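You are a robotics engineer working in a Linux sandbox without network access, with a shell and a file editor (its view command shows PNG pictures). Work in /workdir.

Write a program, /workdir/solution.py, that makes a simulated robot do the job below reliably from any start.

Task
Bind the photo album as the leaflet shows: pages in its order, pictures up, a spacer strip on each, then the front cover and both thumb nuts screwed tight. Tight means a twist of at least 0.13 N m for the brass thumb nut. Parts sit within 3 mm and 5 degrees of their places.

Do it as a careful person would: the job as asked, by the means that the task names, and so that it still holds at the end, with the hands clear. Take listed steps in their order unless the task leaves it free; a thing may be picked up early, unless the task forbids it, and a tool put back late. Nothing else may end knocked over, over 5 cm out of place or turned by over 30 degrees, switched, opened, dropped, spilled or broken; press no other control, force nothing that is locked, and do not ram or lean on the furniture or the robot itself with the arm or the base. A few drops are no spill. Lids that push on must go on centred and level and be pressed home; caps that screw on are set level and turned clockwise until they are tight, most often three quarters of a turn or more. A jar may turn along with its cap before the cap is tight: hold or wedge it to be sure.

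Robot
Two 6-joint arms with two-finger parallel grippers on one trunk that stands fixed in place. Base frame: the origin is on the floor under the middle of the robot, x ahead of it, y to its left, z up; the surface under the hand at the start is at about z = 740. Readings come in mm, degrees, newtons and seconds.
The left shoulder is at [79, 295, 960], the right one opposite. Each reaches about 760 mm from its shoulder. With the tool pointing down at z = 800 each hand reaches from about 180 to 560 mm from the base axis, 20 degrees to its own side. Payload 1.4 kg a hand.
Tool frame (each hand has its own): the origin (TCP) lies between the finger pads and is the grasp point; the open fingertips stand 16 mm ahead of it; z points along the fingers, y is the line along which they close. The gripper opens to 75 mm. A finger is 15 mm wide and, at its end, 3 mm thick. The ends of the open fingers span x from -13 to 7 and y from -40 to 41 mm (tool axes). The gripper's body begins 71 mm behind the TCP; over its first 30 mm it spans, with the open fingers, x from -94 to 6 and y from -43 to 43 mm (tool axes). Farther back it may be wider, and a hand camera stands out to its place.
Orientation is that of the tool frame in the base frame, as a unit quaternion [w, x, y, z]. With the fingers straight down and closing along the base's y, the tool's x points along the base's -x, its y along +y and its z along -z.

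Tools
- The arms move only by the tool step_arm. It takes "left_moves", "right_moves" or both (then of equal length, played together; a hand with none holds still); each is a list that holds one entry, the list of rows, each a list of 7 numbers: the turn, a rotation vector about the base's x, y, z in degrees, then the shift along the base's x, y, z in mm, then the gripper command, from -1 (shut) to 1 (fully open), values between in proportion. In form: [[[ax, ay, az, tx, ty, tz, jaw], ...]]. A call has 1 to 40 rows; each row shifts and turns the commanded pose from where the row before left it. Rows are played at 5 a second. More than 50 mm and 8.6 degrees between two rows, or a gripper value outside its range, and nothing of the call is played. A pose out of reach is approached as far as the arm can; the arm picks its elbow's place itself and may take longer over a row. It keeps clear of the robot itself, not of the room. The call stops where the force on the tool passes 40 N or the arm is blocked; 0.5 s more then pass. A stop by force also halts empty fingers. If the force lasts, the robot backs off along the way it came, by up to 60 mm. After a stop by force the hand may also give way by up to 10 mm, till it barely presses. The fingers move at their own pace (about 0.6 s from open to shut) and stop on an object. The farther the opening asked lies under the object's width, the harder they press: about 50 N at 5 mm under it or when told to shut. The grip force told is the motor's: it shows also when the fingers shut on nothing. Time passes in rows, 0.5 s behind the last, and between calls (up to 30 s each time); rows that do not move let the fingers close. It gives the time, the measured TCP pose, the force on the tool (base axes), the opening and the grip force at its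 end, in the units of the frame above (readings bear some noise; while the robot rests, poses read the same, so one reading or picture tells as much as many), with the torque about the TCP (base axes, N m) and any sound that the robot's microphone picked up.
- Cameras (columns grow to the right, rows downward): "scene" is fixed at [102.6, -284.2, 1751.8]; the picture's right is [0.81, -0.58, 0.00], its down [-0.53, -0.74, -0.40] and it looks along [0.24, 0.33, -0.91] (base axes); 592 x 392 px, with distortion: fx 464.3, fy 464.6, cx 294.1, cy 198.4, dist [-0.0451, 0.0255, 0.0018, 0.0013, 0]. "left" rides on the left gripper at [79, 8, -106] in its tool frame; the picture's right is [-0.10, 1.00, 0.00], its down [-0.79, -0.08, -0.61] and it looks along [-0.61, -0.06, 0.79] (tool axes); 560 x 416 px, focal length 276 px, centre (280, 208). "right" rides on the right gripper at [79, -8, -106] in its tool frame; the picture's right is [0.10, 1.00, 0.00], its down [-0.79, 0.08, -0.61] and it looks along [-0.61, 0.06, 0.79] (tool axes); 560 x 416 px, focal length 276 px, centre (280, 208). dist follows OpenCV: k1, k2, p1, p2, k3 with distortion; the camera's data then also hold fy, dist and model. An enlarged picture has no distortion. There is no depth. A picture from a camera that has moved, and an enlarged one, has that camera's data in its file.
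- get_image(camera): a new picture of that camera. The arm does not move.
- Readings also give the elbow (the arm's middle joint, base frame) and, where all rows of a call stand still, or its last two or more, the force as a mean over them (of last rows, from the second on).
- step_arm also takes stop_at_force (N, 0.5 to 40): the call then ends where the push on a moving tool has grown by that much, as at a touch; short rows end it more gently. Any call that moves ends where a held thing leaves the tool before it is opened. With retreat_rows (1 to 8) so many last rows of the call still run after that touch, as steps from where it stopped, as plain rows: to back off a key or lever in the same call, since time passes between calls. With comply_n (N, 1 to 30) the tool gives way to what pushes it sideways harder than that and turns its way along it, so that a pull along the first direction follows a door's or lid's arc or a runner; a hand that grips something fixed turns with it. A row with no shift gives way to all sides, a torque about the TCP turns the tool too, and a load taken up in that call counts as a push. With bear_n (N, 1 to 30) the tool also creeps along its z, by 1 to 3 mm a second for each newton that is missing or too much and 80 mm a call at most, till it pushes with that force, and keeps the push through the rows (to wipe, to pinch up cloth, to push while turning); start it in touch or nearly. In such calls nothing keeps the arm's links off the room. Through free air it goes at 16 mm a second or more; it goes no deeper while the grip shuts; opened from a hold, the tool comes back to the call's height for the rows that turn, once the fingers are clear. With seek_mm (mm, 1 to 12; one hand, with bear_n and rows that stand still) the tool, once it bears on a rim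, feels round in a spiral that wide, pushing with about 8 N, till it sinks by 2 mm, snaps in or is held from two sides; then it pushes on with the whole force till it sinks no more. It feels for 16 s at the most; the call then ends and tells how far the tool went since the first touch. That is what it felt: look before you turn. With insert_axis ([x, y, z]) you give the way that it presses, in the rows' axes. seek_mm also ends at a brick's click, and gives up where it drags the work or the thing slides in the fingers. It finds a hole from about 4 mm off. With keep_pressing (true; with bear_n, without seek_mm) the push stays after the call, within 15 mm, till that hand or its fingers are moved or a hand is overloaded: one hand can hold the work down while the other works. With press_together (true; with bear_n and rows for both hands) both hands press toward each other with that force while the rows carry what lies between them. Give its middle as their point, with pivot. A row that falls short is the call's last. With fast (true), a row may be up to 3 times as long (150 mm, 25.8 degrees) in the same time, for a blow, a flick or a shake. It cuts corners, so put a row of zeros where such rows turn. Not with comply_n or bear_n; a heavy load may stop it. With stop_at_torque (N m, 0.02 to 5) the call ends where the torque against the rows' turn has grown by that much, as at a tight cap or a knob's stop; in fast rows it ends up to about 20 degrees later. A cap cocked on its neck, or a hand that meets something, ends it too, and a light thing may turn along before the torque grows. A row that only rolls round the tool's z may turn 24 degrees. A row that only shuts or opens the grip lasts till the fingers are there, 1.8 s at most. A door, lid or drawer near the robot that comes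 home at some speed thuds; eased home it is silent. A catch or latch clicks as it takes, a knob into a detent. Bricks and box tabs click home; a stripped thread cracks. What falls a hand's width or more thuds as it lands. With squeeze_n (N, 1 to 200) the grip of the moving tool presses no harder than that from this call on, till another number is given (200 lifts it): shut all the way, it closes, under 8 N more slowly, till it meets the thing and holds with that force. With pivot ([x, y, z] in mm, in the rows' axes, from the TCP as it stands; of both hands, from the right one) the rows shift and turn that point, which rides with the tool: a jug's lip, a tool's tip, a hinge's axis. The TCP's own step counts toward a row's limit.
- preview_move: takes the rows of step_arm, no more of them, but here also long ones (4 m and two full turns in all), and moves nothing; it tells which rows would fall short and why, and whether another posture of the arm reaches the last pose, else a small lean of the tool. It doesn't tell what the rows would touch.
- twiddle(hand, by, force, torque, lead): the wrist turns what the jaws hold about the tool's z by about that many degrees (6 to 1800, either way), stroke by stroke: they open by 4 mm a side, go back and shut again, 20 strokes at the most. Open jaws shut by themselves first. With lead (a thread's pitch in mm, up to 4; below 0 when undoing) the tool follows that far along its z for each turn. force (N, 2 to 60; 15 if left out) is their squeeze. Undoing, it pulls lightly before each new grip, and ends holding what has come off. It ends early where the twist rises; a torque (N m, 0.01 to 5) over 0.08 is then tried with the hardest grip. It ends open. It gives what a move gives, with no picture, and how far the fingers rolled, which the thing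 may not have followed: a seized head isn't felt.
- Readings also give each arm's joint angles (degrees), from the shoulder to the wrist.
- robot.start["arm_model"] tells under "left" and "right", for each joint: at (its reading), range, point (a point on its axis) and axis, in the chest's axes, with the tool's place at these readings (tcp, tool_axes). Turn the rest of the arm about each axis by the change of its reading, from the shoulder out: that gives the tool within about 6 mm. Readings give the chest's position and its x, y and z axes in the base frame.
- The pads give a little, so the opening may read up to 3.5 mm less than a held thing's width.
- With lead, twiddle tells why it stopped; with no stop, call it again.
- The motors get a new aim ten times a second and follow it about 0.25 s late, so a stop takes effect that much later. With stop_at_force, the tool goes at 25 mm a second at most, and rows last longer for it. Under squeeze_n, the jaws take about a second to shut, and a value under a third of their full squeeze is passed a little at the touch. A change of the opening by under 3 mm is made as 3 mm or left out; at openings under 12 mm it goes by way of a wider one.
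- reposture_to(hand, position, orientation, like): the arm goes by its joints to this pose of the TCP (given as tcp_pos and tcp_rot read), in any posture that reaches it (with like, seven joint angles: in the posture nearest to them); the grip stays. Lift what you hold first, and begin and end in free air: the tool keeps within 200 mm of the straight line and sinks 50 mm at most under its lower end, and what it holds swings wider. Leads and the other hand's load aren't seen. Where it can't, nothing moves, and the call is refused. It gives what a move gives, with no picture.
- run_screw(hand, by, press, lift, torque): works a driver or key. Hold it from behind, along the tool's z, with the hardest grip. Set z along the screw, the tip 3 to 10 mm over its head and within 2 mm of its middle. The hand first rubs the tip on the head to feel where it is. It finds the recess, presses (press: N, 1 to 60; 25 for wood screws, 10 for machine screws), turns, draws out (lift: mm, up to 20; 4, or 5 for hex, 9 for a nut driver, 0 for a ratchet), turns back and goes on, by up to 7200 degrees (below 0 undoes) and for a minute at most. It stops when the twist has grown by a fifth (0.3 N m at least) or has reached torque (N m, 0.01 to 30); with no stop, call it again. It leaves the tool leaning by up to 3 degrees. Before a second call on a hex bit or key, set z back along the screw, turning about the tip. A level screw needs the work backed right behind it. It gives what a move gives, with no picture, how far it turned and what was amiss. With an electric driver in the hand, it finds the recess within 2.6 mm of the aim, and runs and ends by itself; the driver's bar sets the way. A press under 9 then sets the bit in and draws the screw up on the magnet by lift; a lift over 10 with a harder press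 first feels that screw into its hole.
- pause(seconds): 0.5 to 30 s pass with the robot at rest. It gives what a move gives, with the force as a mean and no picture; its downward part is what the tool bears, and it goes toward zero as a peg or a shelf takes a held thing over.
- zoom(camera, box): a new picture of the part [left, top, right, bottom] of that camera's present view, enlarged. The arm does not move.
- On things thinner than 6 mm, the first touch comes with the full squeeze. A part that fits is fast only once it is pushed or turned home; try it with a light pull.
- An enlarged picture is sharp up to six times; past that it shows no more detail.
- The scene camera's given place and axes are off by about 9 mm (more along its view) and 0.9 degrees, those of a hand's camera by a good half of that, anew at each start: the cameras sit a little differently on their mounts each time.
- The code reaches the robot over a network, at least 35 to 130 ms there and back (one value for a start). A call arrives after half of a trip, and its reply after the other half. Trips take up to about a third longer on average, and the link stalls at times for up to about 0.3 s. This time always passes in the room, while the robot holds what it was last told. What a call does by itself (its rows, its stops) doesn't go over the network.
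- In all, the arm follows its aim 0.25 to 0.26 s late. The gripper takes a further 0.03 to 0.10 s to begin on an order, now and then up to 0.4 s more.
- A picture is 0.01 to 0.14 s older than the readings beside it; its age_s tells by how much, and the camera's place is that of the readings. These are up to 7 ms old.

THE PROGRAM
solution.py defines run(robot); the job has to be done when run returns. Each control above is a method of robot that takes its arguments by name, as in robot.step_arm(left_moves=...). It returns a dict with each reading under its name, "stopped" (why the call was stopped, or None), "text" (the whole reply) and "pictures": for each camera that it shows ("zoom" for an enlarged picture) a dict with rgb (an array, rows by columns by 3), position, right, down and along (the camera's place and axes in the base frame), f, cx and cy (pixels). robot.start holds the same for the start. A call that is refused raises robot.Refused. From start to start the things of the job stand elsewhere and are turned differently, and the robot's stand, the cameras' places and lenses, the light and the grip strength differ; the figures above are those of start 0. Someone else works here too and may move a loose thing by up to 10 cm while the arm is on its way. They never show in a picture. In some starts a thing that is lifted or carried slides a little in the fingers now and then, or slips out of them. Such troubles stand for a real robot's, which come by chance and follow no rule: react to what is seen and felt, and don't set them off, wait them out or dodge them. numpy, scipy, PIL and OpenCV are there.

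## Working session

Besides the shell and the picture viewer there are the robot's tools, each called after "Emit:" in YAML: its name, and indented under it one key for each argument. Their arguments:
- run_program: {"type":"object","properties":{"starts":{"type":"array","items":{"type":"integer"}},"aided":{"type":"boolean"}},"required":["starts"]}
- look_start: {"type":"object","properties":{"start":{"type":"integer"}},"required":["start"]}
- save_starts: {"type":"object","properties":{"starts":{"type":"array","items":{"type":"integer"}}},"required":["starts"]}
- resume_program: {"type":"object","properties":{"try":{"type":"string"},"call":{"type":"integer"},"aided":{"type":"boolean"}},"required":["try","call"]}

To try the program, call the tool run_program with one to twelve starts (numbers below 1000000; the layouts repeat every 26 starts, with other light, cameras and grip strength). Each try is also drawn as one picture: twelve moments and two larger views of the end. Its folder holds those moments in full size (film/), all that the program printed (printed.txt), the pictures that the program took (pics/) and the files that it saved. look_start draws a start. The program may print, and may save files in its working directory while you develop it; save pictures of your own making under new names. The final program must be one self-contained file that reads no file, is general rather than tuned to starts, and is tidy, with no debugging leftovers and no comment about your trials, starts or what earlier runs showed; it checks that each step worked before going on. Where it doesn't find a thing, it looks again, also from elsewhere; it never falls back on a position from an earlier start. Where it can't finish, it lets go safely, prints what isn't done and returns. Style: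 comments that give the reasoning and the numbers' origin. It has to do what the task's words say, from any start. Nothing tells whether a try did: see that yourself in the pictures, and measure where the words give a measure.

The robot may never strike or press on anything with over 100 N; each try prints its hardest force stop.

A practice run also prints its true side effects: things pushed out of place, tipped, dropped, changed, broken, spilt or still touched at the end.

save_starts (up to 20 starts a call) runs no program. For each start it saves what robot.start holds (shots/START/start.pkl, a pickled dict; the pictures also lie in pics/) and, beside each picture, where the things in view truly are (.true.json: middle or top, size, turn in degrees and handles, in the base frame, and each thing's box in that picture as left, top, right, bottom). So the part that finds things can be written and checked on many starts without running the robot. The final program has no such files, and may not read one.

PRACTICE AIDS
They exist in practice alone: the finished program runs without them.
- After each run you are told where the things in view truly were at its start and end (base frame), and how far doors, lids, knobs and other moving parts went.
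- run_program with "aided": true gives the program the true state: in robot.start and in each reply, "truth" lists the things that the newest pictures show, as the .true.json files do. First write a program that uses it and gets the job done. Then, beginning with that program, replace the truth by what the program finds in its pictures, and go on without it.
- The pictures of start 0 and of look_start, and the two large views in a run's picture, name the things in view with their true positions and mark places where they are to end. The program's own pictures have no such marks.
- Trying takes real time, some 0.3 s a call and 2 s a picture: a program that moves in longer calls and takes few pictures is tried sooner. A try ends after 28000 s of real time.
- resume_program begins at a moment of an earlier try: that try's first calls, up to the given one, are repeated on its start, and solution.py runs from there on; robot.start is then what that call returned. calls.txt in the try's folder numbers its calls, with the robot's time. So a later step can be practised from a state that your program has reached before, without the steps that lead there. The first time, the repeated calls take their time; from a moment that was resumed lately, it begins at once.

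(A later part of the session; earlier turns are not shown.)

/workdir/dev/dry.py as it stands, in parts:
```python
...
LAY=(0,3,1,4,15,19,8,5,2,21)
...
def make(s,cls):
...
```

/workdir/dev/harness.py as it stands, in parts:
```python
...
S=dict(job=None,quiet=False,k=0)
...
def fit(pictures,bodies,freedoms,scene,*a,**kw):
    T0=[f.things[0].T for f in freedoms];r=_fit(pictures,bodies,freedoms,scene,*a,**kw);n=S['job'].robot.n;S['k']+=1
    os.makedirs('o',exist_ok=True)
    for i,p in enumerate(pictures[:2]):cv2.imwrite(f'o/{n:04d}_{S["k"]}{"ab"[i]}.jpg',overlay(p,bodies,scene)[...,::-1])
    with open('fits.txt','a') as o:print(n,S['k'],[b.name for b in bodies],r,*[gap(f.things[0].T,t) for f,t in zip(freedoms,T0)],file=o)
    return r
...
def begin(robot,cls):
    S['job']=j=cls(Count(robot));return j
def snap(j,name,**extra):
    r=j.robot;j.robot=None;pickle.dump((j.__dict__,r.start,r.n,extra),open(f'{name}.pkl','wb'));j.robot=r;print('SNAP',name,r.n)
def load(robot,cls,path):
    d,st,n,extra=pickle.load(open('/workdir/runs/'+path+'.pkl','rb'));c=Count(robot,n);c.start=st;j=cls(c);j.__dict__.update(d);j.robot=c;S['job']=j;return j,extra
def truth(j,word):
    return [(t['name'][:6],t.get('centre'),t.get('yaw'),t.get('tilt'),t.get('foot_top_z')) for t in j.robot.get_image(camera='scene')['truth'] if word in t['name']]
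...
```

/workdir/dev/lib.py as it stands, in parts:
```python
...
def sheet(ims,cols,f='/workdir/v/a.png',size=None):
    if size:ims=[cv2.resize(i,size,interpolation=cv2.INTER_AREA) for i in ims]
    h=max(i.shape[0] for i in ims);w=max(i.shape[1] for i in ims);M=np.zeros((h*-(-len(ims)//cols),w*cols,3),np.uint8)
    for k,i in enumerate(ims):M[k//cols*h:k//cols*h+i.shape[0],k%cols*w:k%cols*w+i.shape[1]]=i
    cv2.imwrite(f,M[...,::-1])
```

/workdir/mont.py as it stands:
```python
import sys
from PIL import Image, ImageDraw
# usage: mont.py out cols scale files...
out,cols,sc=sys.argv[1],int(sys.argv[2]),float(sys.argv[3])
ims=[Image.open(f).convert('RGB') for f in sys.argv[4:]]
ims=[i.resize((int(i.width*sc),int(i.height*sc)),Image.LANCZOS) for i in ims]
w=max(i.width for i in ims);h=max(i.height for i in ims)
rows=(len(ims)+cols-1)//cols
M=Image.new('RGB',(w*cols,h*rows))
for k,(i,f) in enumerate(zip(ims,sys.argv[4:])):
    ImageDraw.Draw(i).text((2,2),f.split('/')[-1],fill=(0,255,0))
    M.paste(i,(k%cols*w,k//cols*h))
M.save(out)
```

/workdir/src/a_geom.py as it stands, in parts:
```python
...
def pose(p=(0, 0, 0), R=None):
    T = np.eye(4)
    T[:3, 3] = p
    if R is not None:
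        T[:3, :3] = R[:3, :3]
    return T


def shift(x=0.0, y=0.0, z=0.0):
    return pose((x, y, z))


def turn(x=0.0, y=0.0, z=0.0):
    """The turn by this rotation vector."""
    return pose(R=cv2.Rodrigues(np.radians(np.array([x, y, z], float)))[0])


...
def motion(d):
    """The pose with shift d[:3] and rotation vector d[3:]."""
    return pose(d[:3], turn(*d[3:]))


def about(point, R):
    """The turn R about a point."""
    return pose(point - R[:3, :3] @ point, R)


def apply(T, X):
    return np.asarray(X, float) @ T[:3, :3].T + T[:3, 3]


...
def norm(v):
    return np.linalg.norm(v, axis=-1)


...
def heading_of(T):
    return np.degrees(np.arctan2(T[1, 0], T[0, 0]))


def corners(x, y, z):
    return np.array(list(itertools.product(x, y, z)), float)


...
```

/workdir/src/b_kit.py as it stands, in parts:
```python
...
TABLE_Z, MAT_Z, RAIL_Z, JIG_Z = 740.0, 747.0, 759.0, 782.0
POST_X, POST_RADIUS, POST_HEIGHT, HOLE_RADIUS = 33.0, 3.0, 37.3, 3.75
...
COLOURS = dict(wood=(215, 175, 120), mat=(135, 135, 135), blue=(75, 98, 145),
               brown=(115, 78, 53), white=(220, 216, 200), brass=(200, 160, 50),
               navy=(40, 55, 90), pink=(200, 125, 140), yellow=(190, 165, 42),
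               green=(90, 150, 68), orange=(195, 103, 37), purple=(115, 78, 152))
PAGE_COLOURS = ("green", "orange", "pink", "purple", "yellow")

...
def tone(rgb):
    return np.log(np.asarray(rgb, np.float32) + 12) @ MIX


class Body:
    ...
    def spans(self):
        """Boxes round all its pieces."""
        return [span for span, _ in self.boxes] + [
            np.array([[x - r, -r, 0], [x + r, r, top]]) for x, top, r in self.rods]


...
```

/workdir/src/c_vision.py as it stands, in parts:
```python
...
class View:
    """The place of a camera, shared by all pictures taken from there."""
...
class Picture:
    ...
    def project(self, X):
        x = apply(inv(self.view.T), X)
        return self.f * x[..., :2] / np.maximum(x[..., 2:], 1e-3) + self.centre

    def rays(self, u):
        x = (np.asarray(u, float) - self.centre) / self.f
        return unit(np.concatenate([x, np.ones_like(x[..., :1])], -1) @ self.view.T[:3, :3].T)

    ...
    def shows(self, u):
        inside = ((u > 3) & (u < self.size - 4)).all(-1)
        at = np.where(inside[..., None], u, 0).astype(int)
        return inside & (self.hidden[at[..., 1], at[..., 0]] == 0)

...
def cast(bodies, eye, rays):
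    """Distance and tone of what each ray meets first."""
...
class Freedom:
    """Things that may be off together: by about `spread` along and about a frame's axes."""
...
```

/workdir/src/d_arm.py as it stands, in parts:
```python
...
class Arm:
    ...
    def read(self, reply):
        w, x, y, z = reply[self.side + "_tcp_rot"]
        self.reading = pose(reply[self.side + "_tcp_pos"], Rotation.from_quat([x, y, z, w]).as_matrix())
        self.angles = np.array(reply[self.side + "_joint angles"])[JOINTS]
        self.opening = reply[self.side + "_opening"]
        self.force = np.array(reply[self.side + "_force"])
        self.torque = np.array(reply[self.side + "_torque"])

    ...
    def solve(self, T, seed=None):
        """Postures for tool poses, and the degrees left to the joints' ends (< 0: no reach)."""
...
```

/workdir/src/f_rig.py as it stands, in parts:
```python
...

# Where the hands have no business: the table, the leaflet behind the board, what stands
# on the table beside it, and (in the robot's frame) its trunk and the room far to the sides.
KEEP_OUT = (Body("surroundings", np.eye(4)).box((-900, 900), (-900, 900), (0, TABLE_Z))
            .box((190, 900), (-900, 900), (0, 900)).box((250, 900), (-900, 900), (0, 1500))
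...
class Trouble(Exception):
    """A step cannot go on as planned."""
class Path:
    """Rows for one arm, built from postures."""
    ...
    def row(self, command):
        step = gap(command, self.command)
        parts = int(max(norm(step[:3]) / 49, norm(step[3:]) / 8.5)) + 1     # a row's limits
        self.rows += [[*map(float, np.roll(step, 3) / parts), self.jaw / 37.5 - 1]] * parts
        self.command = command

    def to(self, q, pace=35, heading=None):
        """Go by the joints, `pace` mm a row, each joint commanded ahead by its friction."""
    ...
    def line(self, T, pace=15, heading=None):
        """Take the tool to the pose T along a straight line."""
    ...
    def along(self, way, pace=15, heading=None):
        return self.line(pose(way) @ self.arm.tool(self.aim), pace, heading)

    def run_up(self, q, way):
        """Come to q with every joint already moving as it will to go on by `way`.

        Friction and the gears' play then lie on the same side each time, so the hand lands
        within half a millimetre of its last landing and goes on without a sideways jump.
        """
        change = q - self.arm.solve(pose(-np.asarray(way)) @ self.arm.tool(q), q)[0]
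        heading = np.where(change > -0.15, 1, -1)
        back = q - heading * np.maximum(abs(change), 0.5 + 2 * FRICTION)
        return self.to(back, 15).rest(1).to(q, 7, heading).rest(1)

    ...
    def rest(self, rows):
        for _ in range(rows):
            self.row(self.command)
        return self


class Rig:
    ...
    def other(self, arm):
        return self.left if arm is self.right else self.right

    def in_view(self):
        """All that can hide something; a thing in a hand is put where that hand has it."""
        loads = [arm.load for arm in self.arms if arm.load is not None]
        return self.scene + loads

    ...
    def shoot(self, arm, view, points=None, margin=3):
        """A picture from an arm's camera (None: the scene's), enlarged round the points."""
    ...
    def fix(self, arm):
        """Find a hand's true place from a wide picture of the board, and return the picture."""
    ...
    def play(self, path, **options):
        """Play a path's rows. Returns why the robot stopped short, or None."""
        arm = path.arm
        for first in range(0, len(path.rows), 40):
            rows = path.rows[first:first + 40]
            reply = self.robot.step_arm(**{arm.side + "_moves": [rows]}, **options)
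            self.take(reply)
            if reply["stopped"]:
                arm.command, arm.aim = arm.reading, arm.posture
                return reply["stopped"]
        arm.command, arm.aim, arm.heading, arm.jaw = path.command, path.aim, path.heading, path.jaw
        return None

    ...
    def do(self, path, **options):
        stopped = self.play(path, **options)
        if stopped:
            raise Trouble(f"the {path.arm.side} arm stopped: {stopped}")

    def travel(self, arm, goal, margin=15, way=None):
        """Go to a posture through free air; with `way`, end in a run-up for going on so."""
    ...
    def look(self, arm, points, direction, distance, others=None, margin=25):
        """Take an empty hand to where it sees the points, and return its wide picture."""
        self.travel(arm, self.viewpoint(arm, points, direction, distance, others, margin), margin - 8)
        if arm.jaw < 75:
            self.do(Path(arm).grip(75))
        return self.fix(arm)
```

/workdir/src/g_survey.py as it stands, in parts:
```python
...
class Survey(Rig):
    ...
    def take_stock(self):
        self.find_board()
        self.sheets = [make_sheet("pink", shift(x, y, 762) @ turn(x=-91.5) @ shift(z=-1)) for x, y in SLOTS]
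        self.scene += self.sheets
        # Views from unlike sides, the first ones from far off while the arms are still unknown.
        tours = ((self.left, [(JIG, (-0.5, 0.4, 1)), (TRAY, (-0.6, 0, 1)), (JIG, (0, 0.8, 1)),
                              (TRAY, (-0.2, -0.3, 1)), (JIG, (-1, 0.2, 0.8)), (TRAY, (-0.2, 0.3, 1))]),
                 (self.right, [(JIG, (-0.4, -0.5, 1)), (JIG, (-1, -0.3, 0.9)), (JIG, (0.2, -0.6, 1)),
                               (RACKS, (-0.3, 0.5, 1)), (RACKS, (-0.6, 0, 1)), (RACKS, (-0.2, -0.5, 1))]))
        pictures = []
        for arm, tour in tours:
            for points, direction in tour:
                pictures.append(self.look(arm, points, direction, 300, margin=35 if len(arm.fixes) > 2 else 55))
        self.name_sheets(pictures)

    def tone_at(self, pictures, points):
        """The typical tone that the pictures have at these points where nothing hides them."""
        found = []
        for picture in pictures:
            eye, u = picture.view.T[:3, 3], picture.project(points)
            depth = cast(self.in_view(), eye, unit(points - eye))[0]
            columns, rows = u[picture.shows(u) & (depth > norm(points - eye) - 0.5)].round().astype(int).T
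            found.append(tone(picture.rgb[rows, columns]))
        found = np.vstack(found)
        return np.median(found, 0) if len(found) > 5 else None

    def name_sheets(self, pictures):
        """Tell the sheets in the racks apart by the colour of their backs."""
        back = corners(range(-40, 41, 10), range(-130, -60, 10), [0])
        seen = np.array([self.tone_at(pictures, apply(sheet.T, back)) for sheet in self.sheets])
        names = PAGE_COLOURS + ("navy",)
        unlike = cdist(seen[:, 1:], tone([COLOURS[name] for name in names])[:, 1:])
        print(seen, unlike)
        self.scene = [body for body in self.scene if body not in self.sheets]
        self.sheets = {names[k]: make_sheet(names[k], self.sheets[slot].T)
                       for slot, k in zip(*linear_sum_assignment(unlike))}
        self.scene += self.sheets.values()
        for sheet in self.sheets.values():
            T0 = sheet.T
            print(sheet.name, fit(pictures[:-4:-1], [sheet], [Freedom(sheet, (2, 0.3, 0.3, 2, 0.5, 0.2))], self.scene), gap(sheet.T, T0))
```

```bash
cd /workdir/src && python3 - <<'E'
s=open('f_rig.py').read()
s=s.replace('''        self.rows += [[*map(float, np.roll(step, 3) / parts), self.jaw / 37.5 - 1]] * parts
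        self.command = command
''','''        # The robot keeps 0.1 mm and 0.01 degrees of a row; the rest goes into the next one.
        way, spin = (step[:3] / parts).round(1), (step[3:] / parts).round(2)
        self.rows += [[*spin.tolist(), *way.tolist(), self.jaw / 37.5 - 1]] * parts
        self.command = pose(self.command[:3, 3] + parts * way, turn(*parts * spin) @ self.command)
''')
s=s.replace("return self.to(back, 15).rest(1).to(q, 7, heading).rest(1)","return self.to(back, 15).rest(1).to((back + q) / 2, 4, heading).to(q, CREEP, heading).rest(1)")
s=s.replace("\n\n# Where the hands have no","\nCREEP = 1.5     # mm a row at which the soft joints no longer overshoot\n\n# Where the hands have no")
open('f_rig.py','w').write(s)

s=open('e_find.py').read()
s+='''

def guess_places(picture, part, level, area, scene, cast_of_light):
    """Poses, best first, at which a part may be lying flat on this level within the area.

    The picture is redrawn from above at 2 mm a cell. Cells count for the part where they
    are more like it than like what is known to be there; the part's shape is slid over them.
    """
    low, high = area.min(0), area.max(0)
    cells = np.stack(np.meshgrid(np.arange(low[0], high[0], 2.0), np.arange(low[1], high[1], 2.0),
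                                 level + part.thickness, indexing="ij"), -1)[:, :, 0]
    u = picture.project(cells)
    shown = picture.shows(u)
    columns, rows = u[shown].round().astype(int).T
    seen = tone(cv2.GaussianBlur(picture.rgb, (0, 0), 0.8)[rows, columns]) - cast_of_light
    known = cast([b for b in scene if b is not part], picture.view.T[:3, 3], picture.rays(u[shown]))[1]
    looks = tone([COLOURS[part.colour]] + [GLARE] * (part.colour == "brass"))

    def unlike(a, b):       # shade may darken a thing a lot, but little brightens it
        d = a - b
        return np.hypot(norm(d[..., 1:]), np.where(d[..., 0] > 0, 1.5, 0.6) * d[..., 0])

    votes = np.zeros(shown.shape, np.float32)
    votes[shown] = np.clip(4 * (unlike(seen, known) - unlike(seen[:, None], looks).min(1)), 0, 1)
    span = part.spans()[0]
    middle, half = span.mean(0), np.ptp(span, axis=0)[:2] / 2
    n = int(norm(half) / 2) + 4
    around = 2.0 * np.moveaxis(np.mgrid[-n:n + 1, -n:n + 1], 0, -1)
    headings, scores = [0] if part.rods else range(0, 180, 5), []
    for heading in headings:
        beyond = norm(around) - half[0] if part.rods else (abs(around @ turn(z=heading)[:2, :2]) - half).max(-1)
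        inside, rim = beyond < 0, (beyond > 2) & (beyond < 8)
        scores.append(cv2.filter2D(votes, -1, inside / inside.sum() - rim / rim.sum(), borderType=cv2.BORDER_CONSTANT))
    score, which = np.max(scores, 0), np.argmax(scores, 0)
    for _ in range(10):
        at = np.unravel_index(score.argmax(), score.shape)
        if score[at] < 0.3:
            return
        yield shift(*cells[at][:2], level) @ turn(z=headings[which[at]]) @ shift(*-middle[:2])
        score[(abs((cells - cells[at])[..., :2] @ turn(z=headings[which[at]])[:2, :2]) < 1.6 * half).all(-1)] = 0
'''
open('e_find.py','w').write(s)
s=open('b_kit.py').read()
s=s.replace('PAGE_COLOURS =','GLARE = (255, 250, 200)             # brass that mirrors the lamp\nPAGE_COLOURS =')
open('b_kit.py','w').write(s)

s=open('g_survey.py').read()
s=s.replace("        self.name_sheets(pictures)\n","""        self.name_sheets(pictures)
        self.spacers, self.nuts = [], []
        for picture in pictures[5:0:-2]:
            self.spacers += self.spot(picture, make_spacer, RAIL_Z, BOARD, 5 - len(self.spacers))
            self.nuts += self.spot(picture, make_nut, MAT_Z, BOARD, 2 - len(self.nuts))

    def spot(self, picture, make, level, area, count):
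        \"\"\"Add to the scene up to `count` parts of a kind that the picture shows on this level.\"\"\"
        mat = self.tone_at([picture], corners(range(-175, 120, 12), range(-370, 285, 12), [MAT_Z]))
        light = 0 if mat is None else mat - tone(COLOURS["mat"])
        found = []
        for T in guess_places(picture, make(np.eye(4)), level, area, self.in_view(), light) if count else ():
            part = make(T)
            share = fit([picture], [part], [Freedom(part, (2, 2, 0.2, 0.2, 0.2, 2))], self.in_view())[0]
            print("spot", part.name, part.T[:3, 3], round(heading_of(part.T)), round(share, 2))
            if share > 0.6:
                found.append(part)
                self.scene.append(part)
                if len(found) == count:
                    break
        return found
""")
s=s.replace("TRAY =","BOARD = corners((-260, 200), (-430, 400), [MAT_Z])\nTRAY =")
s=s.replace("[:, 1:])\n        print(seen, unlike)\n",'[:, 1:], "sqeuclidean")\n        print(seen[:, 1:].ravel())\n')
s=s.replace('''            T0 = sheet.T
            print(sheet.name, fit(pictures[:-4:-1], [sheet], [Freedom(sheet, (2, 0.3, 0.3, 2, 0.5, 0.2))], self.scene), gap(sheet.T, T0))''','''            fit(pictures[:-4:-1], [sheet], [Freedom(sheet, (2, 0.3, 0.3, 2, 0.5, 0.2))], self.scene)''')
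open('g_survey.py','w').write(s)
E
cat > h_job.py <<'E'


# ---------------------------------------------------------------- stacking

SPINE = np.vstack([corners((-66, 66), (30, 88), (780, 832)),        # the space round the posts
                   corners((-45, -33, 33, 45), (58, 70), [828])])
DESCENT = (0, 0, -12)


class Stacker(Survey):
    def __init__(self, robot):
        super().__init__(robot)
        self.stack = []

    def seat(self):
        """Where the next part belongs."""
        return self.album.T @ shift(z=sum(part.thickness for part in self.stack))

    def reach(self, arm, T, seed=None):
        q, spare = arm.solve(T, seed)
        if spare < 0:
            raise Trouble(f"a place is out of the {arm.side} arm's reach")
        return q

    def lift(self, arm, part, error, squeeze, way):
        self.do(Path(arm).grip(0).rest(4), squeeze_n=squeeze)
        self.scene.remove(part)
        arm.load, arm.load_in_hand = part, inv(arm.tool()) @ error @ part.T
        self.do(Path(arm).along(way))
        print("opening", arm.opening)

    def take_sheet(self, sheet):
        arm = self.right
        grip = shift(-20, -122, 2) @ turn(x=90) @ turn(y=-22) @ DOWN
        self.travel(arm, self.reach(arm, shift(z=52) @ sheet.T @ grip), way=DESCENT)
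        wide = self.fix(arm)
        fit([wide], [sheet], [Freedom(sheet, (2, 0.3, 0.3, 2, 0.5, 0.2))], self.in_view())
        error = arm.tool() @ arm.mount @ inv(wide.view.T)
        self.do(Path(arm).grip(35).line(error @ sheet.T @ grip, 10))
        self.lift(arm, sheet, error, 30, -45 * sheet.T[:3, 1])

    def take_spacer(self, spacer):
        arm = self.left
        for lean in range(10, 46, 5):
            grip = shift(z=1.5) @ turn(y=-lean) @ DOWN @ shift(3, 0, -9)
            ends = np.array([shift(z=z) @ T @ grip for T in (spacer.T, self.album.T @ shift(z=25)) for z in (0, 45)])
            if arm.solve(ends)[1].min() > 5:
                break
        self.travel(arm, self.reach(arm, shift(z=40) @ spacer.T @ grip), way=DESCENT)
        wide = self.fix(arm)
        fit([wide], [spacer], [Freedom(spacer, (2, 2, 0.3, 0.3, 0.3, 2))], self.in_view())
        error = arm.tool() @ arm.mount @ inv(wide.view.T)
        self.do(Path(arm).grip(42).line(error @ spacer.T @ grip, 8))
        self.lift(arm, spacer, error, 15, (0, 0, 40))

    def see_load(self, arm, view, spread):
        picture = self.shoot(self.other(arm), view, SPINE + (0, 0, 5))
        part = arm.load
        return fit([picture], [part, self.board, self.album],
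                   [Freedom(part, spread), Freedom(view, (0.1, 0.1, 0.1, 0.02, 0.02, 0.02))], self.in_view())[0]

    def thread(self, arm, direction, slope, depth):
        eye, part = self.other(arm), arm.load
        on_tips = shift(z=POST_HEIGHT) @ turn(x=-slope)
        work = [self.reach(arm, shift(z=z) @ self.album.T @ on_tips @ inv(arm.load_in_hand)) for z in (0, 14, 30)]
        wide = self.look(eye, SPINE, direction, 200, work)
        view = wide.view
        fit([self.shoot(eye, view, SPINE), wide], [self.board, self.album],
            [Freedom(view, (1, 1, 1, 0.3, 0.3, 0.3)), Freedom(self.album, (0.4, 0.4, 0, 0, 0, 0.2))],
            self.in_view(), coarse=False)
        tips = self.album.T @ on_tips
        self.travel(arm, work[1], way=DESCENT)
        T0 = part.T
        print("first", self.see_load(arm, view, (4, 4, 4, 2, 2, 2)).round(2), gap(part.T, T0))
        arm.load_in_hand = held = inv(arm.tool(arm.aim)) @ part.T
        hover = shift(z=5) @ tips
        for attempt in range(16):
            self.do(Path(arm).run_up(self.reach(arm, hover @ inv(held), arm.aim), DESCENT))
            share = self.see_load(arm, view, (2, 2, 2, 1, 1, 1))
            arm.load_in_hand = inv(arm.tool()) @ part.T
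            miss = gap(inv(hover) @ part.T, np.eye(4))
            held = held @ motion(miss * (1 if attempt == 0 or norm(miss[:3]) > 3 else 0.6))
            print("  miss", gap(part.T, hover), round(share, 2))
            if self.off_posts(part) > 0.7 + 0.05 * attempt:
                continue
            for push in (part.T[2, 3] - tips[2, 3] + depth, 2):
                self.do(Path(arm).along((0, 0, -push), CREEP, arm.heading).rest(1))
                share = self.see_load(arm, view, (2, 2, 2, 1, 1, 1))
                print("  down", gap(part.T, tips), round(share, 2), arm.force)
                sunk = POST_HEIGHT - self.holes_of(part)[:, 2].max()
                if sunk > 2 and self.off_posts(part) < 1.8:
                    return view
        raise Trouble(f"the {part.name} does not go onto the posts")

    def holes_of(self, part):
        return apply(inv(self.album.T) @ part.T, corners((-POST_X, POST_X), [0], [0]))

    def off_posts(self, part):
        return norm(self.holes_of(part)[:, :2] - [(-POST_X, 0), (POST_X, 0)]).max()

    def let_go(self, arm):
        part, arm.load = arm.load, None
        part.T = self.seat()
        self.scene.append(part)
        return part

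    def check(self, part, eye, view):
        seat = self.seat()
        picture = self.shoot(eye, view, SPINE)
        share = fit([picture], [part], [Freedom(part, (0.7, 0.7, 1.5, 1, 1, 0.7))], self.in_view())[0]
        print(part.name, "seated", gap(part.T, seat), round(share, 2))
        self.stack.append(part)

    def lay_sheet(self):
        arm = self.right
        view = self.thread(arm, (0, 0.6, 1), 30, 4)
        part = self.let_go(arm)
        path = Path(arm)
        for opening in range(12, 76, 9):
            path.grip(opening).rest(1)
        tool = arm.tool(arm.aim)
        path.line(about(apply(tool, (-44, 0, -167)), turn(x=-18)) @ tool, 6).rest(2).along((0, 0, 30))
        self.do(path)
        self.check(part, self.left, view)

    def lay_spacer(self):
        arm = self.left
        view = self.thread(arm, (0, -0.9, 1), 0, 4)
        down = arm.load.T[2, 3] - self.seat()[2, 3] - 10
        self.do(Path(arm).along((0, 0, -max(down, 0)), 4, arm.heading))
        part = self.let_go(arm)
        self.do(Path(arm).grip(36).rest(2).along((0, 0, 45)).grip(75))
        self.check(part, self.right, view)
E
cat > ../solution.py <<'E'
import sys; sys.path.insert(0,'/workdir/dev')
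from harness import *
def run(robot):
    j=begin(robot,Stacker);j.take_stock();snap(j,'stock')
    for c in('pink','yellow','green','orange','purple','navy'):
        j.take_sheet(j.sheets[c]);j.lay_sheet();print(truth(j,c.replace('navy','front')))
        if c!='navy':j.take_spacer(j.spacers.pop());j.lay_spacer()
        snap(j,c)
E
cd ../dev; python3 - <<'E'
s=open('dry.py').read()
s=s.replace("    return r\n","""    def spot(p,make,level,area,count):
        P=[make(shift(*(np.array(x['centre'])-A)[:2],level)) for x in th if ('nut' if make is make_nut else 'spacer') in x['name']]
        if make is make_spacer:P=[make(shift(x,y,level)) for x,y in((20,135),(20,195),(20,255),(-115,205),(-115,260))]
        elif len(P)<2:P=[make(shift(-130,y,level)) for y in(80,140)]
        r.scene+=P[:count];return P[:count]
    r.spot=spot
    return r
""")
open('dry.py','w').write(s)
E
cat > t.py <<'E'
from dry import *
for s in LAY:
    j=make(s,Stacker);t=time.time()
    try:
        j.take_stock()
        for c in('pink','yellow','green','orange','purple','navy'):
            j.take_sheet(j.sheets[c]);j.lay_sheet()
            if c!='navy':j.take_spacer(j.spacers.pop());j.lay_spacer()
    except Trouble as e:print('TROUBLE',c,e)
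    print('>',s,j.A,round(j.robot.t),round(time.time()-t,1))
E
python3 t.py 2>&1| grep -E '^>|TROU|short|Error|File'
```

```text
> 0 [435.  45.   0.] 352 11.1
> 3 [435.  95.   0.] 346 11.3
> 1 [485.  -5.   0.] 356 11.3
> 4 [485.  45.   0.] 349 10.4
> 15 [485.  95.   0.] 351 10.4
> 19 [485. 145.   0.] 345 9.4
> 8 [535. -55.   0.] 391 10.8
> 5 [535.  -5.   0.] 379 9.9
> 2 [535.  45.   0.] 375 10.6
TROUBLE orange a place is out of the right arm's reach
> 21 [535.  95.   0.] 217 5.4
```

Emit:
run_program:
  starts: [4]
  aided: true

```text
start 4: the program crashed; ended at 201 s after 115 calls; force stops 0; side effects: album pink is still touched; picture: runs/016_start4/film.png
truly, at the start (base frame, mm): pink album page middle [530.0, -216.0, 826.0], turned 90.0 degrees; brown spacer strip middle [505.0, 300.0, 760.0], turned -90.0 degrees; yellow album page middle [380.0, -146.0, 826.0], turned 90.0 degrees; brown spacer strip middle [505.0, 240.0, 760.0], turned -90.0 degrees; green album page middle [530.0, -286.0, 826.0], turned 90.0 degrees; brown spacer strip middle [505.0, 180.0, 760.0], turned -90.0 degrees; orange album page middle [530.0, -146.0, 826.0], turned 90.0 degrees; brown spacer strip middle [370.0, 305.0, 760.0], turned -90.0 degrees; purple album page middle [380.0, -216.0, 826.0], turned 90.0 degrees; brown spacer strip middle [370.0, 250.0, 760.0], turned -90.0 degrees; album front cover middle [380.0, -290.0, 826.0], turned -48.0 degrees; brass thumb nut middle [355.0, 185.0, 752.0], turned 90.0 degrees; brass thumb nut middle [373.0, 125.0, 752.0], turned 110.0 degrees; album back cover middle [485.0, 45.0, 802.0], turned -90.0 degrees; bookbinding project board middle [455.0, 0.0, 762.0], turned -90.0 degrees; keepsake box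 middle [465.0, -735.0, 755.0], turned -90.0 degrees
truly, at the end (base frame, mm): pink album page middle [484.0, 57.0, 856.0], turned -90.0 degrees; brown spacer strip middle [505.0, 300.0, 760.0], turned -90.0 degrees; yellow album page middle [380.0, -146.0, 826.0], turned 90.0 degrees; brown spacer strip middle [505.0, 240.0, 760.0], turned -90.0 degrees; green album page middle [530.0, -286.0, 826.0], turned 90.0 degrees; brown spacer strip middle [505.0, 180.0, 760.0], turned -90.0 degrees; orange album page middle [530.0, -146.0, 826.0], turned 90.0 degrees; purple album page middle [380.0, -216.0, 826.0], turned 90.0 degrees; brown spacer strip middle [370.0, 250.0, 760.0], turned -90.0 degrees; album front cover middle [380.0, -290.0, 826.0], turned 35.0 degrees; brass thumb nut middle [355.0, 185.0, 752.0], turned 90.0 degrees; brass thumb nut middle [373.0, 125.0, 752.0], turned 110.0 degrees; album back cover middle [483.0, 46.0, 804.0], turned -90.0 degrees; bookbinding project board middle [455.0, 0.0, 762.0], turned -90.0 degrees; photo album leaflet middle [799.0, 33.0, 873.0], turned -89.0 degrees
-0.12 -0.66  0.38] 0.97
  down [-1.41  1.07 -1.32 -0.08 -0.54  0.44] 0.94 [ 0.9 -1.5  2.7]
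  down [-1.3   1.61 -1.18  0.18 -0.6   0.5 ] 0.95 [ 0.3 -0.1  2.4]
  miss [-0.07 -0.28 -0.22 -0.08  0.27 -0.19] 0.97
  down [ 0.23  2.41  0.94  0.42  0.14 -0.1 ] 0.91 [0.3 0.4 0.9]
  down [ 0.33  2.87  0.94  0.56 -0.02 -0.03] 0.94 [0.  0.4 1.6]
  miss [-0.27  0.73  0.    0.2   0.12 -0.02] 0.96
  down [-0.18  1.84 -0.1   0.46  0.05  0.03] 0.93 [ 0.5 -1.1  0.9]
  down [ 0.37  2.17 -0.48  0.45 -0.14  0.05] 0.95 [-0.5 -0.8  1.6]
  miss [-0.46  0.47 -0.75  0.13  0.1   0.25] 0.97
  down [ 0.36  1.11 -0.46  0.12 -0.09  0.17] 0.93 [-1.  -1.   1.2]
  down [ 0.34  1.21 -0.51  0.23 -0.21  0.18] 0.94 [ 0.1 -0.1  1.9]
  miss [ 0.77 -0.34  0.54  0.23  0.01 -0.17] 0.96
  down [ 0.19  2.37  1.36  0.48 -0.15 -0.17] 0.92 [-0.7 -0.3  1.3]
  down [ 0.5   3.69  1.34  0.77 -0.38  0.08] 0.93 [-0.5 -1.4  1.3]
  miss [ 0.04 -0.83  1.32 -0.14 -0.1  -0.01] 0.96
  down [ 0.03  1.08 -0.39  0.12 -0.03  0.01] 0.93 [-0.7 -1.4  2. ]
  down [ 0.44  1.57 -0.44  0.33 -0.26  0.07] 0.95 [ 0.9 -1.1  2.2]
  miss [ 0.44  1.03  0.98  0.19 -0.07  0.12] 0.92
  down [ 0.3   4.38  3.95  1.08 -0.49  0.37] 0.94 [-0.2 -0.4  1.5]
  down [ 1.21  5.7   3.71  1.34 -0.81  0.47] 0.95 [ 0.1 -0.6  2.2]
  miss [ 0.38  0.69  0.98  0.44  0.29 -0.07] 0.91
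  down [-0.01  3.82  3.82  1.22 -0.14  0.22] 0.94 [-1.1  0.1  2.1]
  down [ 0.55  5.    3.95  1.53 -0.31  0.31] 0.94 [-1.5 -2.3  2.6]
  miss [-0.6   0.43  0.39  0.23  0.1   0.09] 0.92
  down [ 0.07  2.73  3.51  0.71 -0.54  0.34] 0.93 [-1.1 -0.4  2.3]
  down [ 0.31  3.23  3.4   0.78 -0.44  0.22] 0.94 [ 0.5 -1.3  2.2]
  miss [ 0.27  0.83  1.9   0.25 -0.26  0.1 ] 0.92
  down [-0.47  3.65  3.62  0.71 -0.46  0.42] 0.97 [-0.4 -1.4  1.2]
  down [-0.42  3.91  3.65  0.88 -0.47  0.44] 0.94 [-0.3 -1.4  2.4]
Traceback (most recent call last):
  File "solution.py", line 6, in run
    j.take_sheet(j.sheets[c]);j.lay_sheet();print(truth(j,c.replace('navy','front')))
                              ~~~~~~~~~~~^^
  File "/workdir/src/h_job.py", line 116, in lay_sheet
    view = self.thread(arm, (0, 0.6, 1), 30, 4)
  File "/workdir/src/h_job.py", line 93, in thread
    raise Trouble(f"the {part.name} does not go onto the posts")
lib.Trouble: the pink page does not go onto the posts
```

```bash
cd /workdir/runs/016_start4 && head -34 printed.txt | cut -c1-120; ls o | sed -n '38,60p' | tr '\n' ' '; python3 ../../mont.py ../../v/a.png 2 0.85 $(ls o/*a.jpg | sed -n '33,35p') $(ls o/*a.jpg | tail -1)
```

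```text
[ 1.02  1.68  0.75  0.41 -0.33  0.89  0.36  1.77  0.44 -0.38 -0.19 -0.27]
spot spacer strip [ 19.71 195.66 759.  ] 0 0.89
spot spacer strip [ -6.07  79.02 759.01] 0 0.55
spot spacer strip [  40. -280.  759.] 105 0.0
spot spacer strip [ 19.19 135.77 759.01] 0 0.9
spot spacer strip [ 19.81 255.57 759.  ] 0 0.84
spot spacer strip [  24. -338.  759.] 105 0.0
spot spacer strip [  42.4  -184.13  759.01] 0 0.3
spot spacer strip [-106.01 -181.92  759.  ] 0 0.31
spot spacer strip [  38. -208.  759.] 0 0.0
spot spacer strip [ -38.05 -376.    759.  ] 95 0.0
spot thumb nut [-112.28   80.59  747.  ] 0 0.81
spot thumb nut [-130.21  139.7   747.  ] 0 0.59
spot thumb nut [ -32.03 -420.    747.  ] 0 0.0
spot thumb nut [178.08 -70.18 747.02] 0 0.06
spot thumb nut [ -34.04 -364.01  747.  ] 0 0.0
spot thumb nut [  63.9  -105.83  747.  ] 0 0.56
spot thumb nut [ 63.69  23.99 747.  ] 0 0.43
spot thumb nut [  10.04 -420.02  747.  ] 0 0.1
spot thumb nut [  -1.96 -333.92  747.  ] 0 0.08
spot thumb nut [183.97 107.99 747.  ] 0 0.0
spot spacer strip [-115.32  259.94  759.  ] 0 0.62
spot spacer strip [-115.22  204.99  759.  ] 0 0.8
spot thumb nut [-130.2   140.88  747.  ] 0 0.82
SNAP stock 25
opening 4.0
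first 0.89 [ 3.46 -0.33 -1.74 -0.36  0.64 -0.19]
  miss [ 0.75  0.38 -1.78  0.26  0.2  -0.09] 0.95
  miss [ 0.77  0.38  0.18  0.11 -0.21 -0.1 ] 0.97
  miss [ 0.03 -0.35  0.91  0.01  0.08 -0.26] 0.93
  down [-0.44  0.64 -1.89  0.11  0.03 -0.18] 0.92 [ 0.8 -0.8  0.8]
  down [-0.24  1.15 -1.79  0.42 -0.1  -0.11] 0.95 [-1.3  0.2  1.3]
  miss [ 0.3  -0.79  0.22 -0.12 -0.1   0.04] 0.97
  miss [-0.21  0.1  -0.48  0.09 -0.11  0.16] 0.97
0025_32a.jpg 0025_33a.jpg 0025_34a.jpg 0025_35a.jpg 0025_36a.jpg 0025_37a.jpg 0025_38a.jpg 0025_39a.jpg 0025_40a.jpg 0025_41a.jpg 0025_42a.jpg 0027_43a.jpg 0027_44a.jpg 0032_45a.jpg 0033_46a.jpg 0033_46b.jpg 0035_47a.jpg 0037_48a.jpg 0039_49a.jpg 0041_50a.jpg 0043_51a.jpg 0045_52a.jpg 0047_53a.jpg 
```

View /workdir/v/a.png

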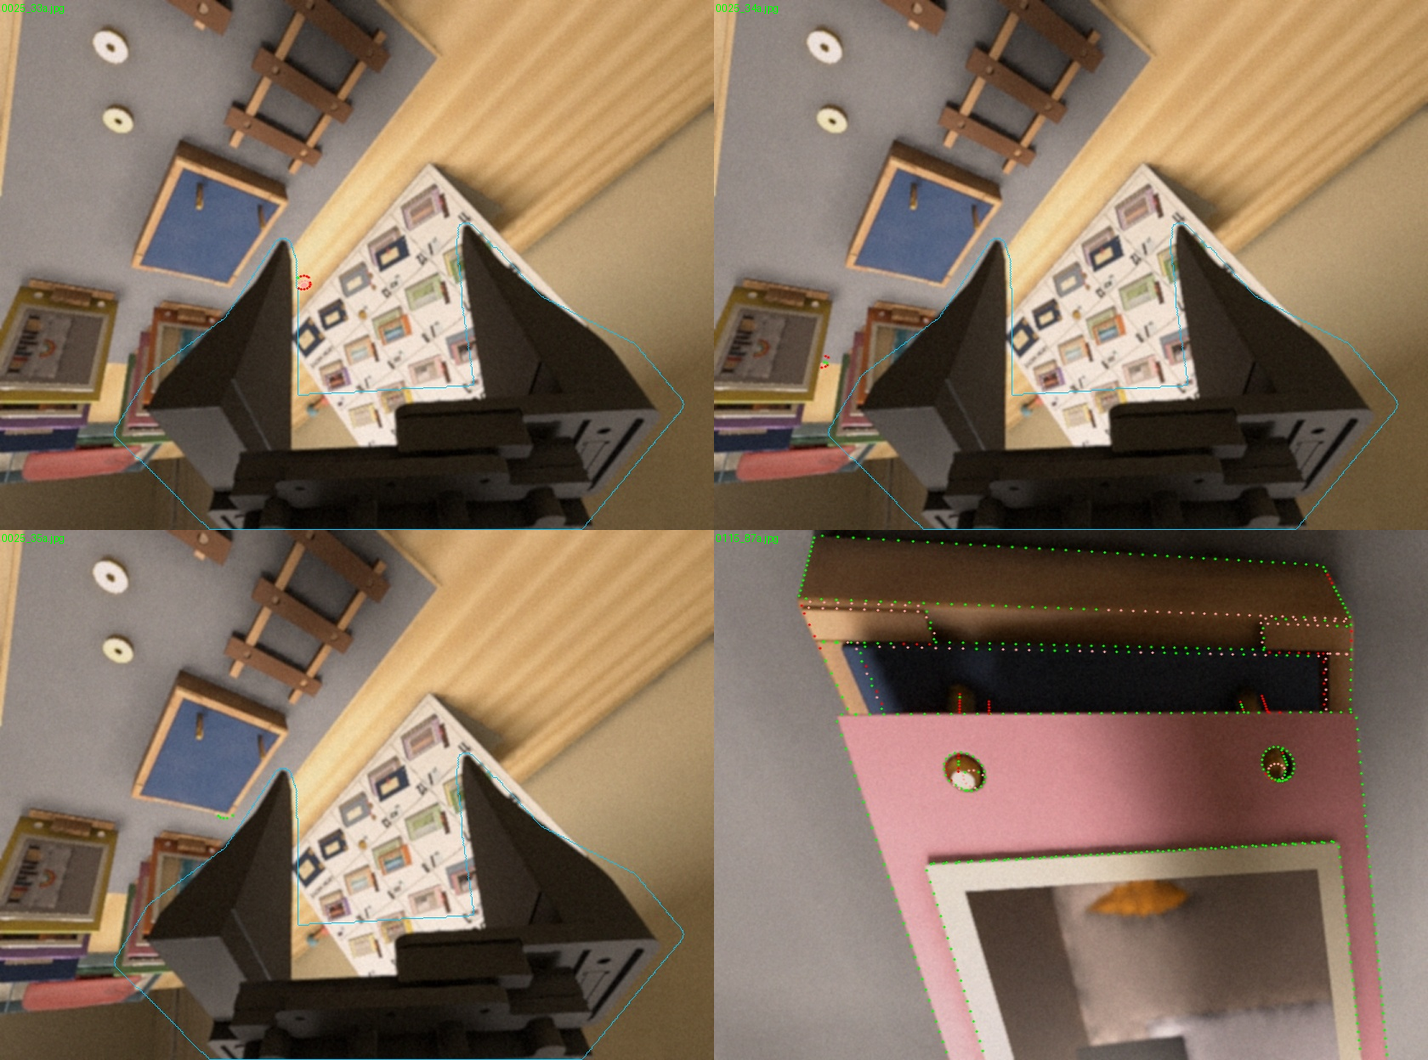

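```bash
cd /workdir && python3 - <<'E'
s=open('src/h_job.py').read()
a=s.index("    def thread(");b=s.index("    def holes_of")
s=s[:a]+'''    def thread(self, arm, direction, slope, depth):
        eye, part = self.other(arm), arm.load
        up = np.array([0, 0.7 * np.tan(np.radians(slope)), 1])
        on_tips = shift(z=POST_HEIGHT) @ turn(x=-slope)
        work = [self.reach(arm, pose(z * up) @ self.album.T @ on_tips @ inv(arm.load_in_hand)) for z in (0, 14, 30)]
        wide = self.look(eye, SPINE, direction, 200, work)
        view = wide.view
        fit([self.shoot(eye, view, SPINE), wide], [self.board, self.album],
            [Freedom(view, (1, 1, 1, 0.3, 0.3, 0.3)), Freedom(self.album, (0.4, 0.4, 0, 0, 0, 0.2))],
            self.in_view(), coarse=False)
        tips = self.album.T @ on_tips
        self.travel(arm, work[1], way=-12 * up)
        T0 = part.T
        print("first", self.see_load(arm, view, (4, 4, 4, 2, 2, 2)).round(2), gap(part.T, T0), self.album.T[:3, 3])
        arm.load_in_hand = held = inv(arm.tool(arm.aim)) @ part.T
        hover = pose(5 * up) @ tips
        for attempt in range(16):
            self.do(Path(arm).run_up(self.reach(arm, hover @ inv(held), arm.aim), -12 * up))
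            share = self.see_load(arm, view, (2, 2, 2, 1, 1, 1))
            arm.load_in_hand = inv(arm.tool()) @ part.T
            miss = gap(inv(hover) @ part.T, np.eye(4))
            held = held @ motion(miss * (1 if attempt == 0 or norm(miss[:3]) > 3 else 0.6))
            print("  miss", gap(part.T, hover), round(share, 2))
            holes = self.holes_of(part)
            if norm(holes - holes[:, 2:] * up).max() > 0.7 + 0.05 * attempt:
                continue
            for push in (holes[:, 2].mean() + depth, 2):
                self.do(Path(arm).along(-push * up, CREEP, arm.heading).rest(1))
                share = self.see_load(arm, view, (2, 2, 2, 1, 1, 1))
                holes = self.holes_of(part)
                print("  down", holes.ravel(), round(share, 2), arm.force)
                if holes[:, 2].max() < -2 and norm(holes[:, :2]).max() < 1.5:
                    return view
            self.do(Path(arm).along(12 * up, 3))
        raise Trouble(f"the {part.name} does not go onto the posts")

    def holes_of(self, part):
        """Where the part's holes are from the tips of the posts."""
        holes = corners((-POST_X, POST_X), [0], [0])
        return apply(inv(self.album.T) @ part.T, holes) - holes - (0, 0, POST_HEIGHT)

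'''+s[s.index("    def let_go"):]
open('src/h_job.py','w').write(s)
s=open('dev/harness.py').read()
s=s.replace("    with open('fits.txt'","    if S.get('rec') is not None:S['rec'].append(pickle.loads(pickle.dumps((n,[(cv2.imencode('.png',p.rgb)[1],p.f,p.centre,p.view.T,cv2.imencode('.png',p.hidden)[1]) for p in pictures],bodies,scene))))\n    with open('fits.txt'")
s+='''
def unrec(path):
    out=[]
    for n,ps,bodies,scene in pickle.load(open('/workdir/runs/'+path+'/rec.pkl','rb')):
        P=[]
        for im,f,c,T,h in ps:
            p=Picture(dict(rgb=cv2.imdecode(im,1),f=f,cx=c[0]+.5,cy=c[1]+.5),View(T));p.hidden=cv2.imdecode(h,0);P.append(p)
        out.append((n,P,bodies,scene))
    return out
def guarded(f):
    def run(robot):
        S['rec']=[]
        import contextlib,traceback
        with open('log.txt','w') as o:
            try:
                with contextlib.redirect_stdout(o):f(robot)
            except Exception as e:traceback.print_exc(file=o);print('FAILED',repr(e))
        pickle.dump(S['rec'],open('rec.pkl','wb'))
    return run
'''
open('dev/harness.py','w').write(s)
s=open('solution.py').read().replace("def run","@guarded\ndef run").replace("j=begin(robot,Stacker);j.take_stock();snap(j,'stock')","j,x=load(robot,Stacker,'016_start4/stock')")
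open('solution.py','w').write(s)
E
```

```text
(no output)
```

Emit:
resume_program:
  try: "016_start4"
  call: 25
  aided: true

```text
start 4: the program ran to its end; ended at 783 s after 351 calls; force stops 0; side effects: none; picture: runs/017_start4/film.png
truly, at the start (base frame, mm): pink album page middle [530.0, -216.0, 826.0], turned 90.0 degrees; brown spacer strip middle [505.0, 300.0, 760.0], turned -90.0 degrees; yellow album page middle [380.0, -146.0, 826.0], turned 90.0 degrees; brown spacer strip middle [505.0, 240.0, 760.0], turned -90.0 degrees; green album page middle [530.0, -286.0, 826.0], turned 90.0 degrees; brown spacer strip middle [505.0, 180.0, 760.0], turned -90.0 degrees; orange album page middle [530.0, -146.0, 826.0], turned 90.0 degrees; brown spacer strip middle [370.0, 305.0, 760.0], turned -90.0 degrees; purple album page middle [380.0, -216.0, 826.0], turned 90.0 degrees; brown spacer strip middle [370.0, 250.0, 760.0], turned -90.0 degrees; album front cover middle [380.0, -290.0, 826.0], turned -48.0 degrees; brass thumb nut middle [355.0, 185.0, 752.0], turned 90.0 degrees; brass thumb nut middle [373.0, 125.0, 752.0], turned 110.0 degrees; album back cover middle [485.0, 45.0, 802.0], turned -90.0 degrees; bookbinding project board middle [455.0, 0.0, 762.0], turned -90.0 degrees; keepsake box middle [465.0, -735.0, 755.0], turned -90.0 degrees
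truly, at the end (base frame, mm): pink album page middle [485.0, 45.0, 787.0], turned -90.0 degrees; brown spacer strip middle [484.0, 108.0, 797.0], turned -90.0 degrees; yellow album page middle [485.0, 45.0, 792.0], turned -90.0 degrees; brown spacer strip middle [484.0, 108.0, 807.0], turned -90.0 degrees; green album page middle [486.0, 44.0, 796.0], turned -90.0 degrees; brown spacer strip middle [485.0, 108.0, 802.0], turned -90.0 degrees; orange album page middle [485.0, 44.0, 801.0], turned -90.0 degrees; brown spacer strip middle [484.0, 109.0, 793.0], turned -90.0 degrees; purple album page middle [485.0, 44.0, 806.0], turned -90.0 degrees; album front cover middle [484.0, 45.0, 810.0], turned -90.0 degrees; brass thumb nut middle [355.0, 185.0, 752.0], turned 90.0 degrees; brass thumb nut middle [373.0, 125.0, 752.0], turned 110.0 degrees; album back cover middle [485.0, 44.0, 802.0], turned -90.0 degrees; bookbinding project board middle [455.0, 0.0, 762.0], turned -90.0 degrees; photo album leaflet middle [799.0, 33.0, 873.0], turned -89.0 degrees
```

```bash
cd /workdir/runs/017_start4; grep -v miss log.txt | cut -c1-110; grep -c miss log.txt
```

```text
opening 4.2
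first 0.96 [ 2.    1.62  0.1   0.2   1.04 -0.26] [ -0.01  63.78 785.  ]
  down [-1.02 -0.12 -2.42 -1.02  0.13 -2.41] 0.92 [-1.3  0.6  1.2]
pink page seated [-0.89  0.4   1.01  0.37  0.75  0.18] 0.84
[('pink a', [485.0, 45.0, 787.0], -90.0, 0, [785.0, 790.0])]
opening 19.8
first 0.93 [ 0.68  2.87 -0.87 -1.68  0.02  0.12] [ -0.29  63.89 785.  ]
  down [-1.13 -0.24 -0.73 -1.13 -0.   -0.73] 0.86 [-0.1  1.1  1. ]
  down [-1.03 -0.11 -1.01 -1.03  0.24 -1.08] 0.88 [-0.8  1.   2.6]
  down [ 0.44 -0.17 -0.73  0.44 -0.36 -0.44] 0.85 [ 0.  -0.6  2.4]
  down [ 0.47 -0.18 -0.92  0.47 -0.38 -0.55] 0.88 [ 1.5 -0.9  3.9]
  down [-0.54  0.62 -4.31 -0.55  0.95 -4.06] 0.91 [0.8 1.4 0.4]
spacer strip seated [ 0.05  0.58  1.47 -0.59 -0.65  0.34] 0.87
SNAP pink 77
opening 4.0
first 0.82 [ 0.1   0.73 -2.51 -0.34  1.81 -0.76] [ -0.23  63.68 785.  ]
  down [-0.27 -1.04 -3.   -0.28 -0.45 -2.3 ] 0.78 [-0.7  1.4  0.6]
yellow page seated [-0.75 -0.09 -0.89  0.05  0.4   0.11] 0.87
[('yellow', [485.0, 45.0, 792.0], -90.0, 0, [790.0, 794.0])]
opening 19.6
first 0.96 [ 0.04  3.62 -1.06 -1.16  0.34  0.56] [ -0.5   63.74 785.  ]
  down [ 0.17 -0.38 -2.25  0.17 -0.43 -2.59] 0.95 [ 0.8 -1.   0.8]
spacer strip seated [-0.62 -0.44 -2.   -0.14  0.33 -0.23] 0.92
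SNAP yellow 123
opening 4.0
first 0.8 [-0.28  1.27 -0.23  0.4   2.03 -0.81] [ -0.29  63.76 785.  ]
  down [ 0.58  0.26 -0.32  0.58  0.31 -0.04] 0.83 [1.  1.3 0.8]
  down [ 0.34  0.13 -0.8   0.33  0.37 -0.15] 0.83 [0.3 1.5 1.4]
  down [ 0.18  0.13 -0.17  0.18  0.34 -0.05] 0.85 [0.9 0.4 0.4]
  down [ 0.06  0.   -0.65  0.05  0.25 -0.2 ] 0.84 [0.4 0.  1.2]
  down [ 1.09 -0.07 -2.8   1.09  0.31 -2.18] 0.84 [0.5 0.3 1.6]
green page seated [ 0.64 -0.26 -1.55  0.35 -0.08 -0.15] 0.89
[('green ', [485.0, 45.0, 797.0], -90.0, 0, [794.0, 799.0])]
opening 19.5
first 0.96 [-0.37  2.18 -0.28 -1.31  0.18  0.39] [ -0.59  63.78 785.  ]
  down [-0.71 -0.77 -5.1  -0.71 -1.05 -4.98] 0.93 [ 1.6 -0.9  0.5]
spacer strip seated [-0.7  -0.9  -4.81  0.18  0.33 -0.38] 0.8
SNAP green 197
opening 4.0
first 0.81 [-0.52  0.38 -2.21 -0.28  1.62 -0.41] [ -0.45  63.84 785.  ]
  down [-0.81 -0.57 -3.88 -0.81 -0.29 -4.04] 0.76 [0.4 0.7 0.7]
orange page seated [ 0.06  0.59  1.89 -1.07 -0.13 -1.44] 0.35
[('orange', [484.0, 45.0, 808.0], -90.0, 6, [798.0, 818.0])]
opening 19.5
first 0.89 [-0.41  1.41 -0.28 -1.93  0.03  0.12] [ -0.36  63.57 785.  ]
  down [-1.17  0.57 -2.34 -1.17  0.58 -2.29] 0.95 [0.5 1.1 1.6]
spacer strip seated [-0.91  0.05 -0.14 -0.26  0.1  -0.08] 0.58
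SNAP orange 247
opening 4.0
first 0.8 [ 1.38  0.67  0.97  0.22  1.96 -0.89] [ -0.9  63.1 785. ]
  down [-0.22  1.28 -1.97 -0.22  1.19 -1.78] 0.8 [-0.3  0.8  0.7]
  down [-0.24  1.26 -2.05 -0.24  1.35 -1.76] 0.82 [-1.3 -0.1  1.5]
  down [-0.72  0.99  0.98 -0.72  1.41  1.55] 0.79 [-0.6  0.5  1.8]
  down [-0.61  0.97 -0.36 -0.61  1.35  0.1 ] 0.81 [0.  1.3 1.2]
  down [ 0.22  0.88 -0.72  0.22  0.99 -0.43] 0.82 [0.8 1.1 0.8]
  down [ 0.14  0.84 -2.43  0.14  1.02 -2.06] 0.84 [-0.2  1.   1.5]
purple page seated [-0.07  0.49 -2.6   0.03  0.13 -0.22] 0.84
[('purple', [485.0, 45.0, 806.0], -90.0, 0, [804.0, 808.0])]
opening 19.8
first 0.9 [ 0.65  1.55 -0.72 -1.82 -0.02  0.59] [ -0.69  63.18 785.  ]
  down [ 0.91 -0.57 -1.02  0.91 -0.55 -0.96] 0.9 [0.5 0.  2.1]
  down [ 1.22 -0.55 -1.1   1.22 -0.53 -1.12] 0.91 [0.8 0.9 0.5]
  down [ 0.15 -0.39 -0.85  0.15 -0.42 -0.92] 0.88 [ 1.4 -0.5  2.2]
  down [ 0.58 -0.42 -1.21  0.58 -0.4  -1.31] 0.85 [1.8 0.2 4.3]
  down [-0.41  0.22 -1.44 -0.41  0.08 -1.18] 0.92 [0.5 1.4 3.3]
  down [-0.25  0.24 -1.53 -0.25  0.08 -1.18] 0.88 [-0.1  1.1  1.9]
  down [ 0.87 -1.13 -0.99  0.87 -1.22 -0.91] 0.85 [-0.6  1.1  5. ]
  down [ 1.04 -1.13 -1.03  1.04 -1.23 -0.92] 0.9 [-1.   1.5  3.7]
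  down [-0.22  0.92 -2.04 -0.22  1.1  -1.85] 0.82 [0.  0.5 0.9]
  down [-0.66  1.04 -5.12 -0.66  1.22 -5.08] 0.9 [0.2 1.  0.8]
spacer strip seated [-0.26  0.25 -0.69 -0.62 -0.22 -0.03] 0.75
SNAP purple 355
opening 2.3
first 0.84 [ 0.67  0.59  0.73 -0.06 -0.44  0.36] [ -0.81  62.72 785.  ]
  down [ 0.28  0.09 -1.53  0.28  0.23 -0.66] 0.87 [-3.5  0.3  0.5]
  down [-1.01  0.04 -3.8  -1.02  0.46 -3.06] 0.81 [-0.6  0.1  0.4]
front cover seated [-0.83  0.86 -3.18  0.41  0.33 -0.24] 0.93
[('album ', [484.0, 45.0, 810.0], -90.0, 0, [808.0, 811.0])]
SNAP navy 376
65
```

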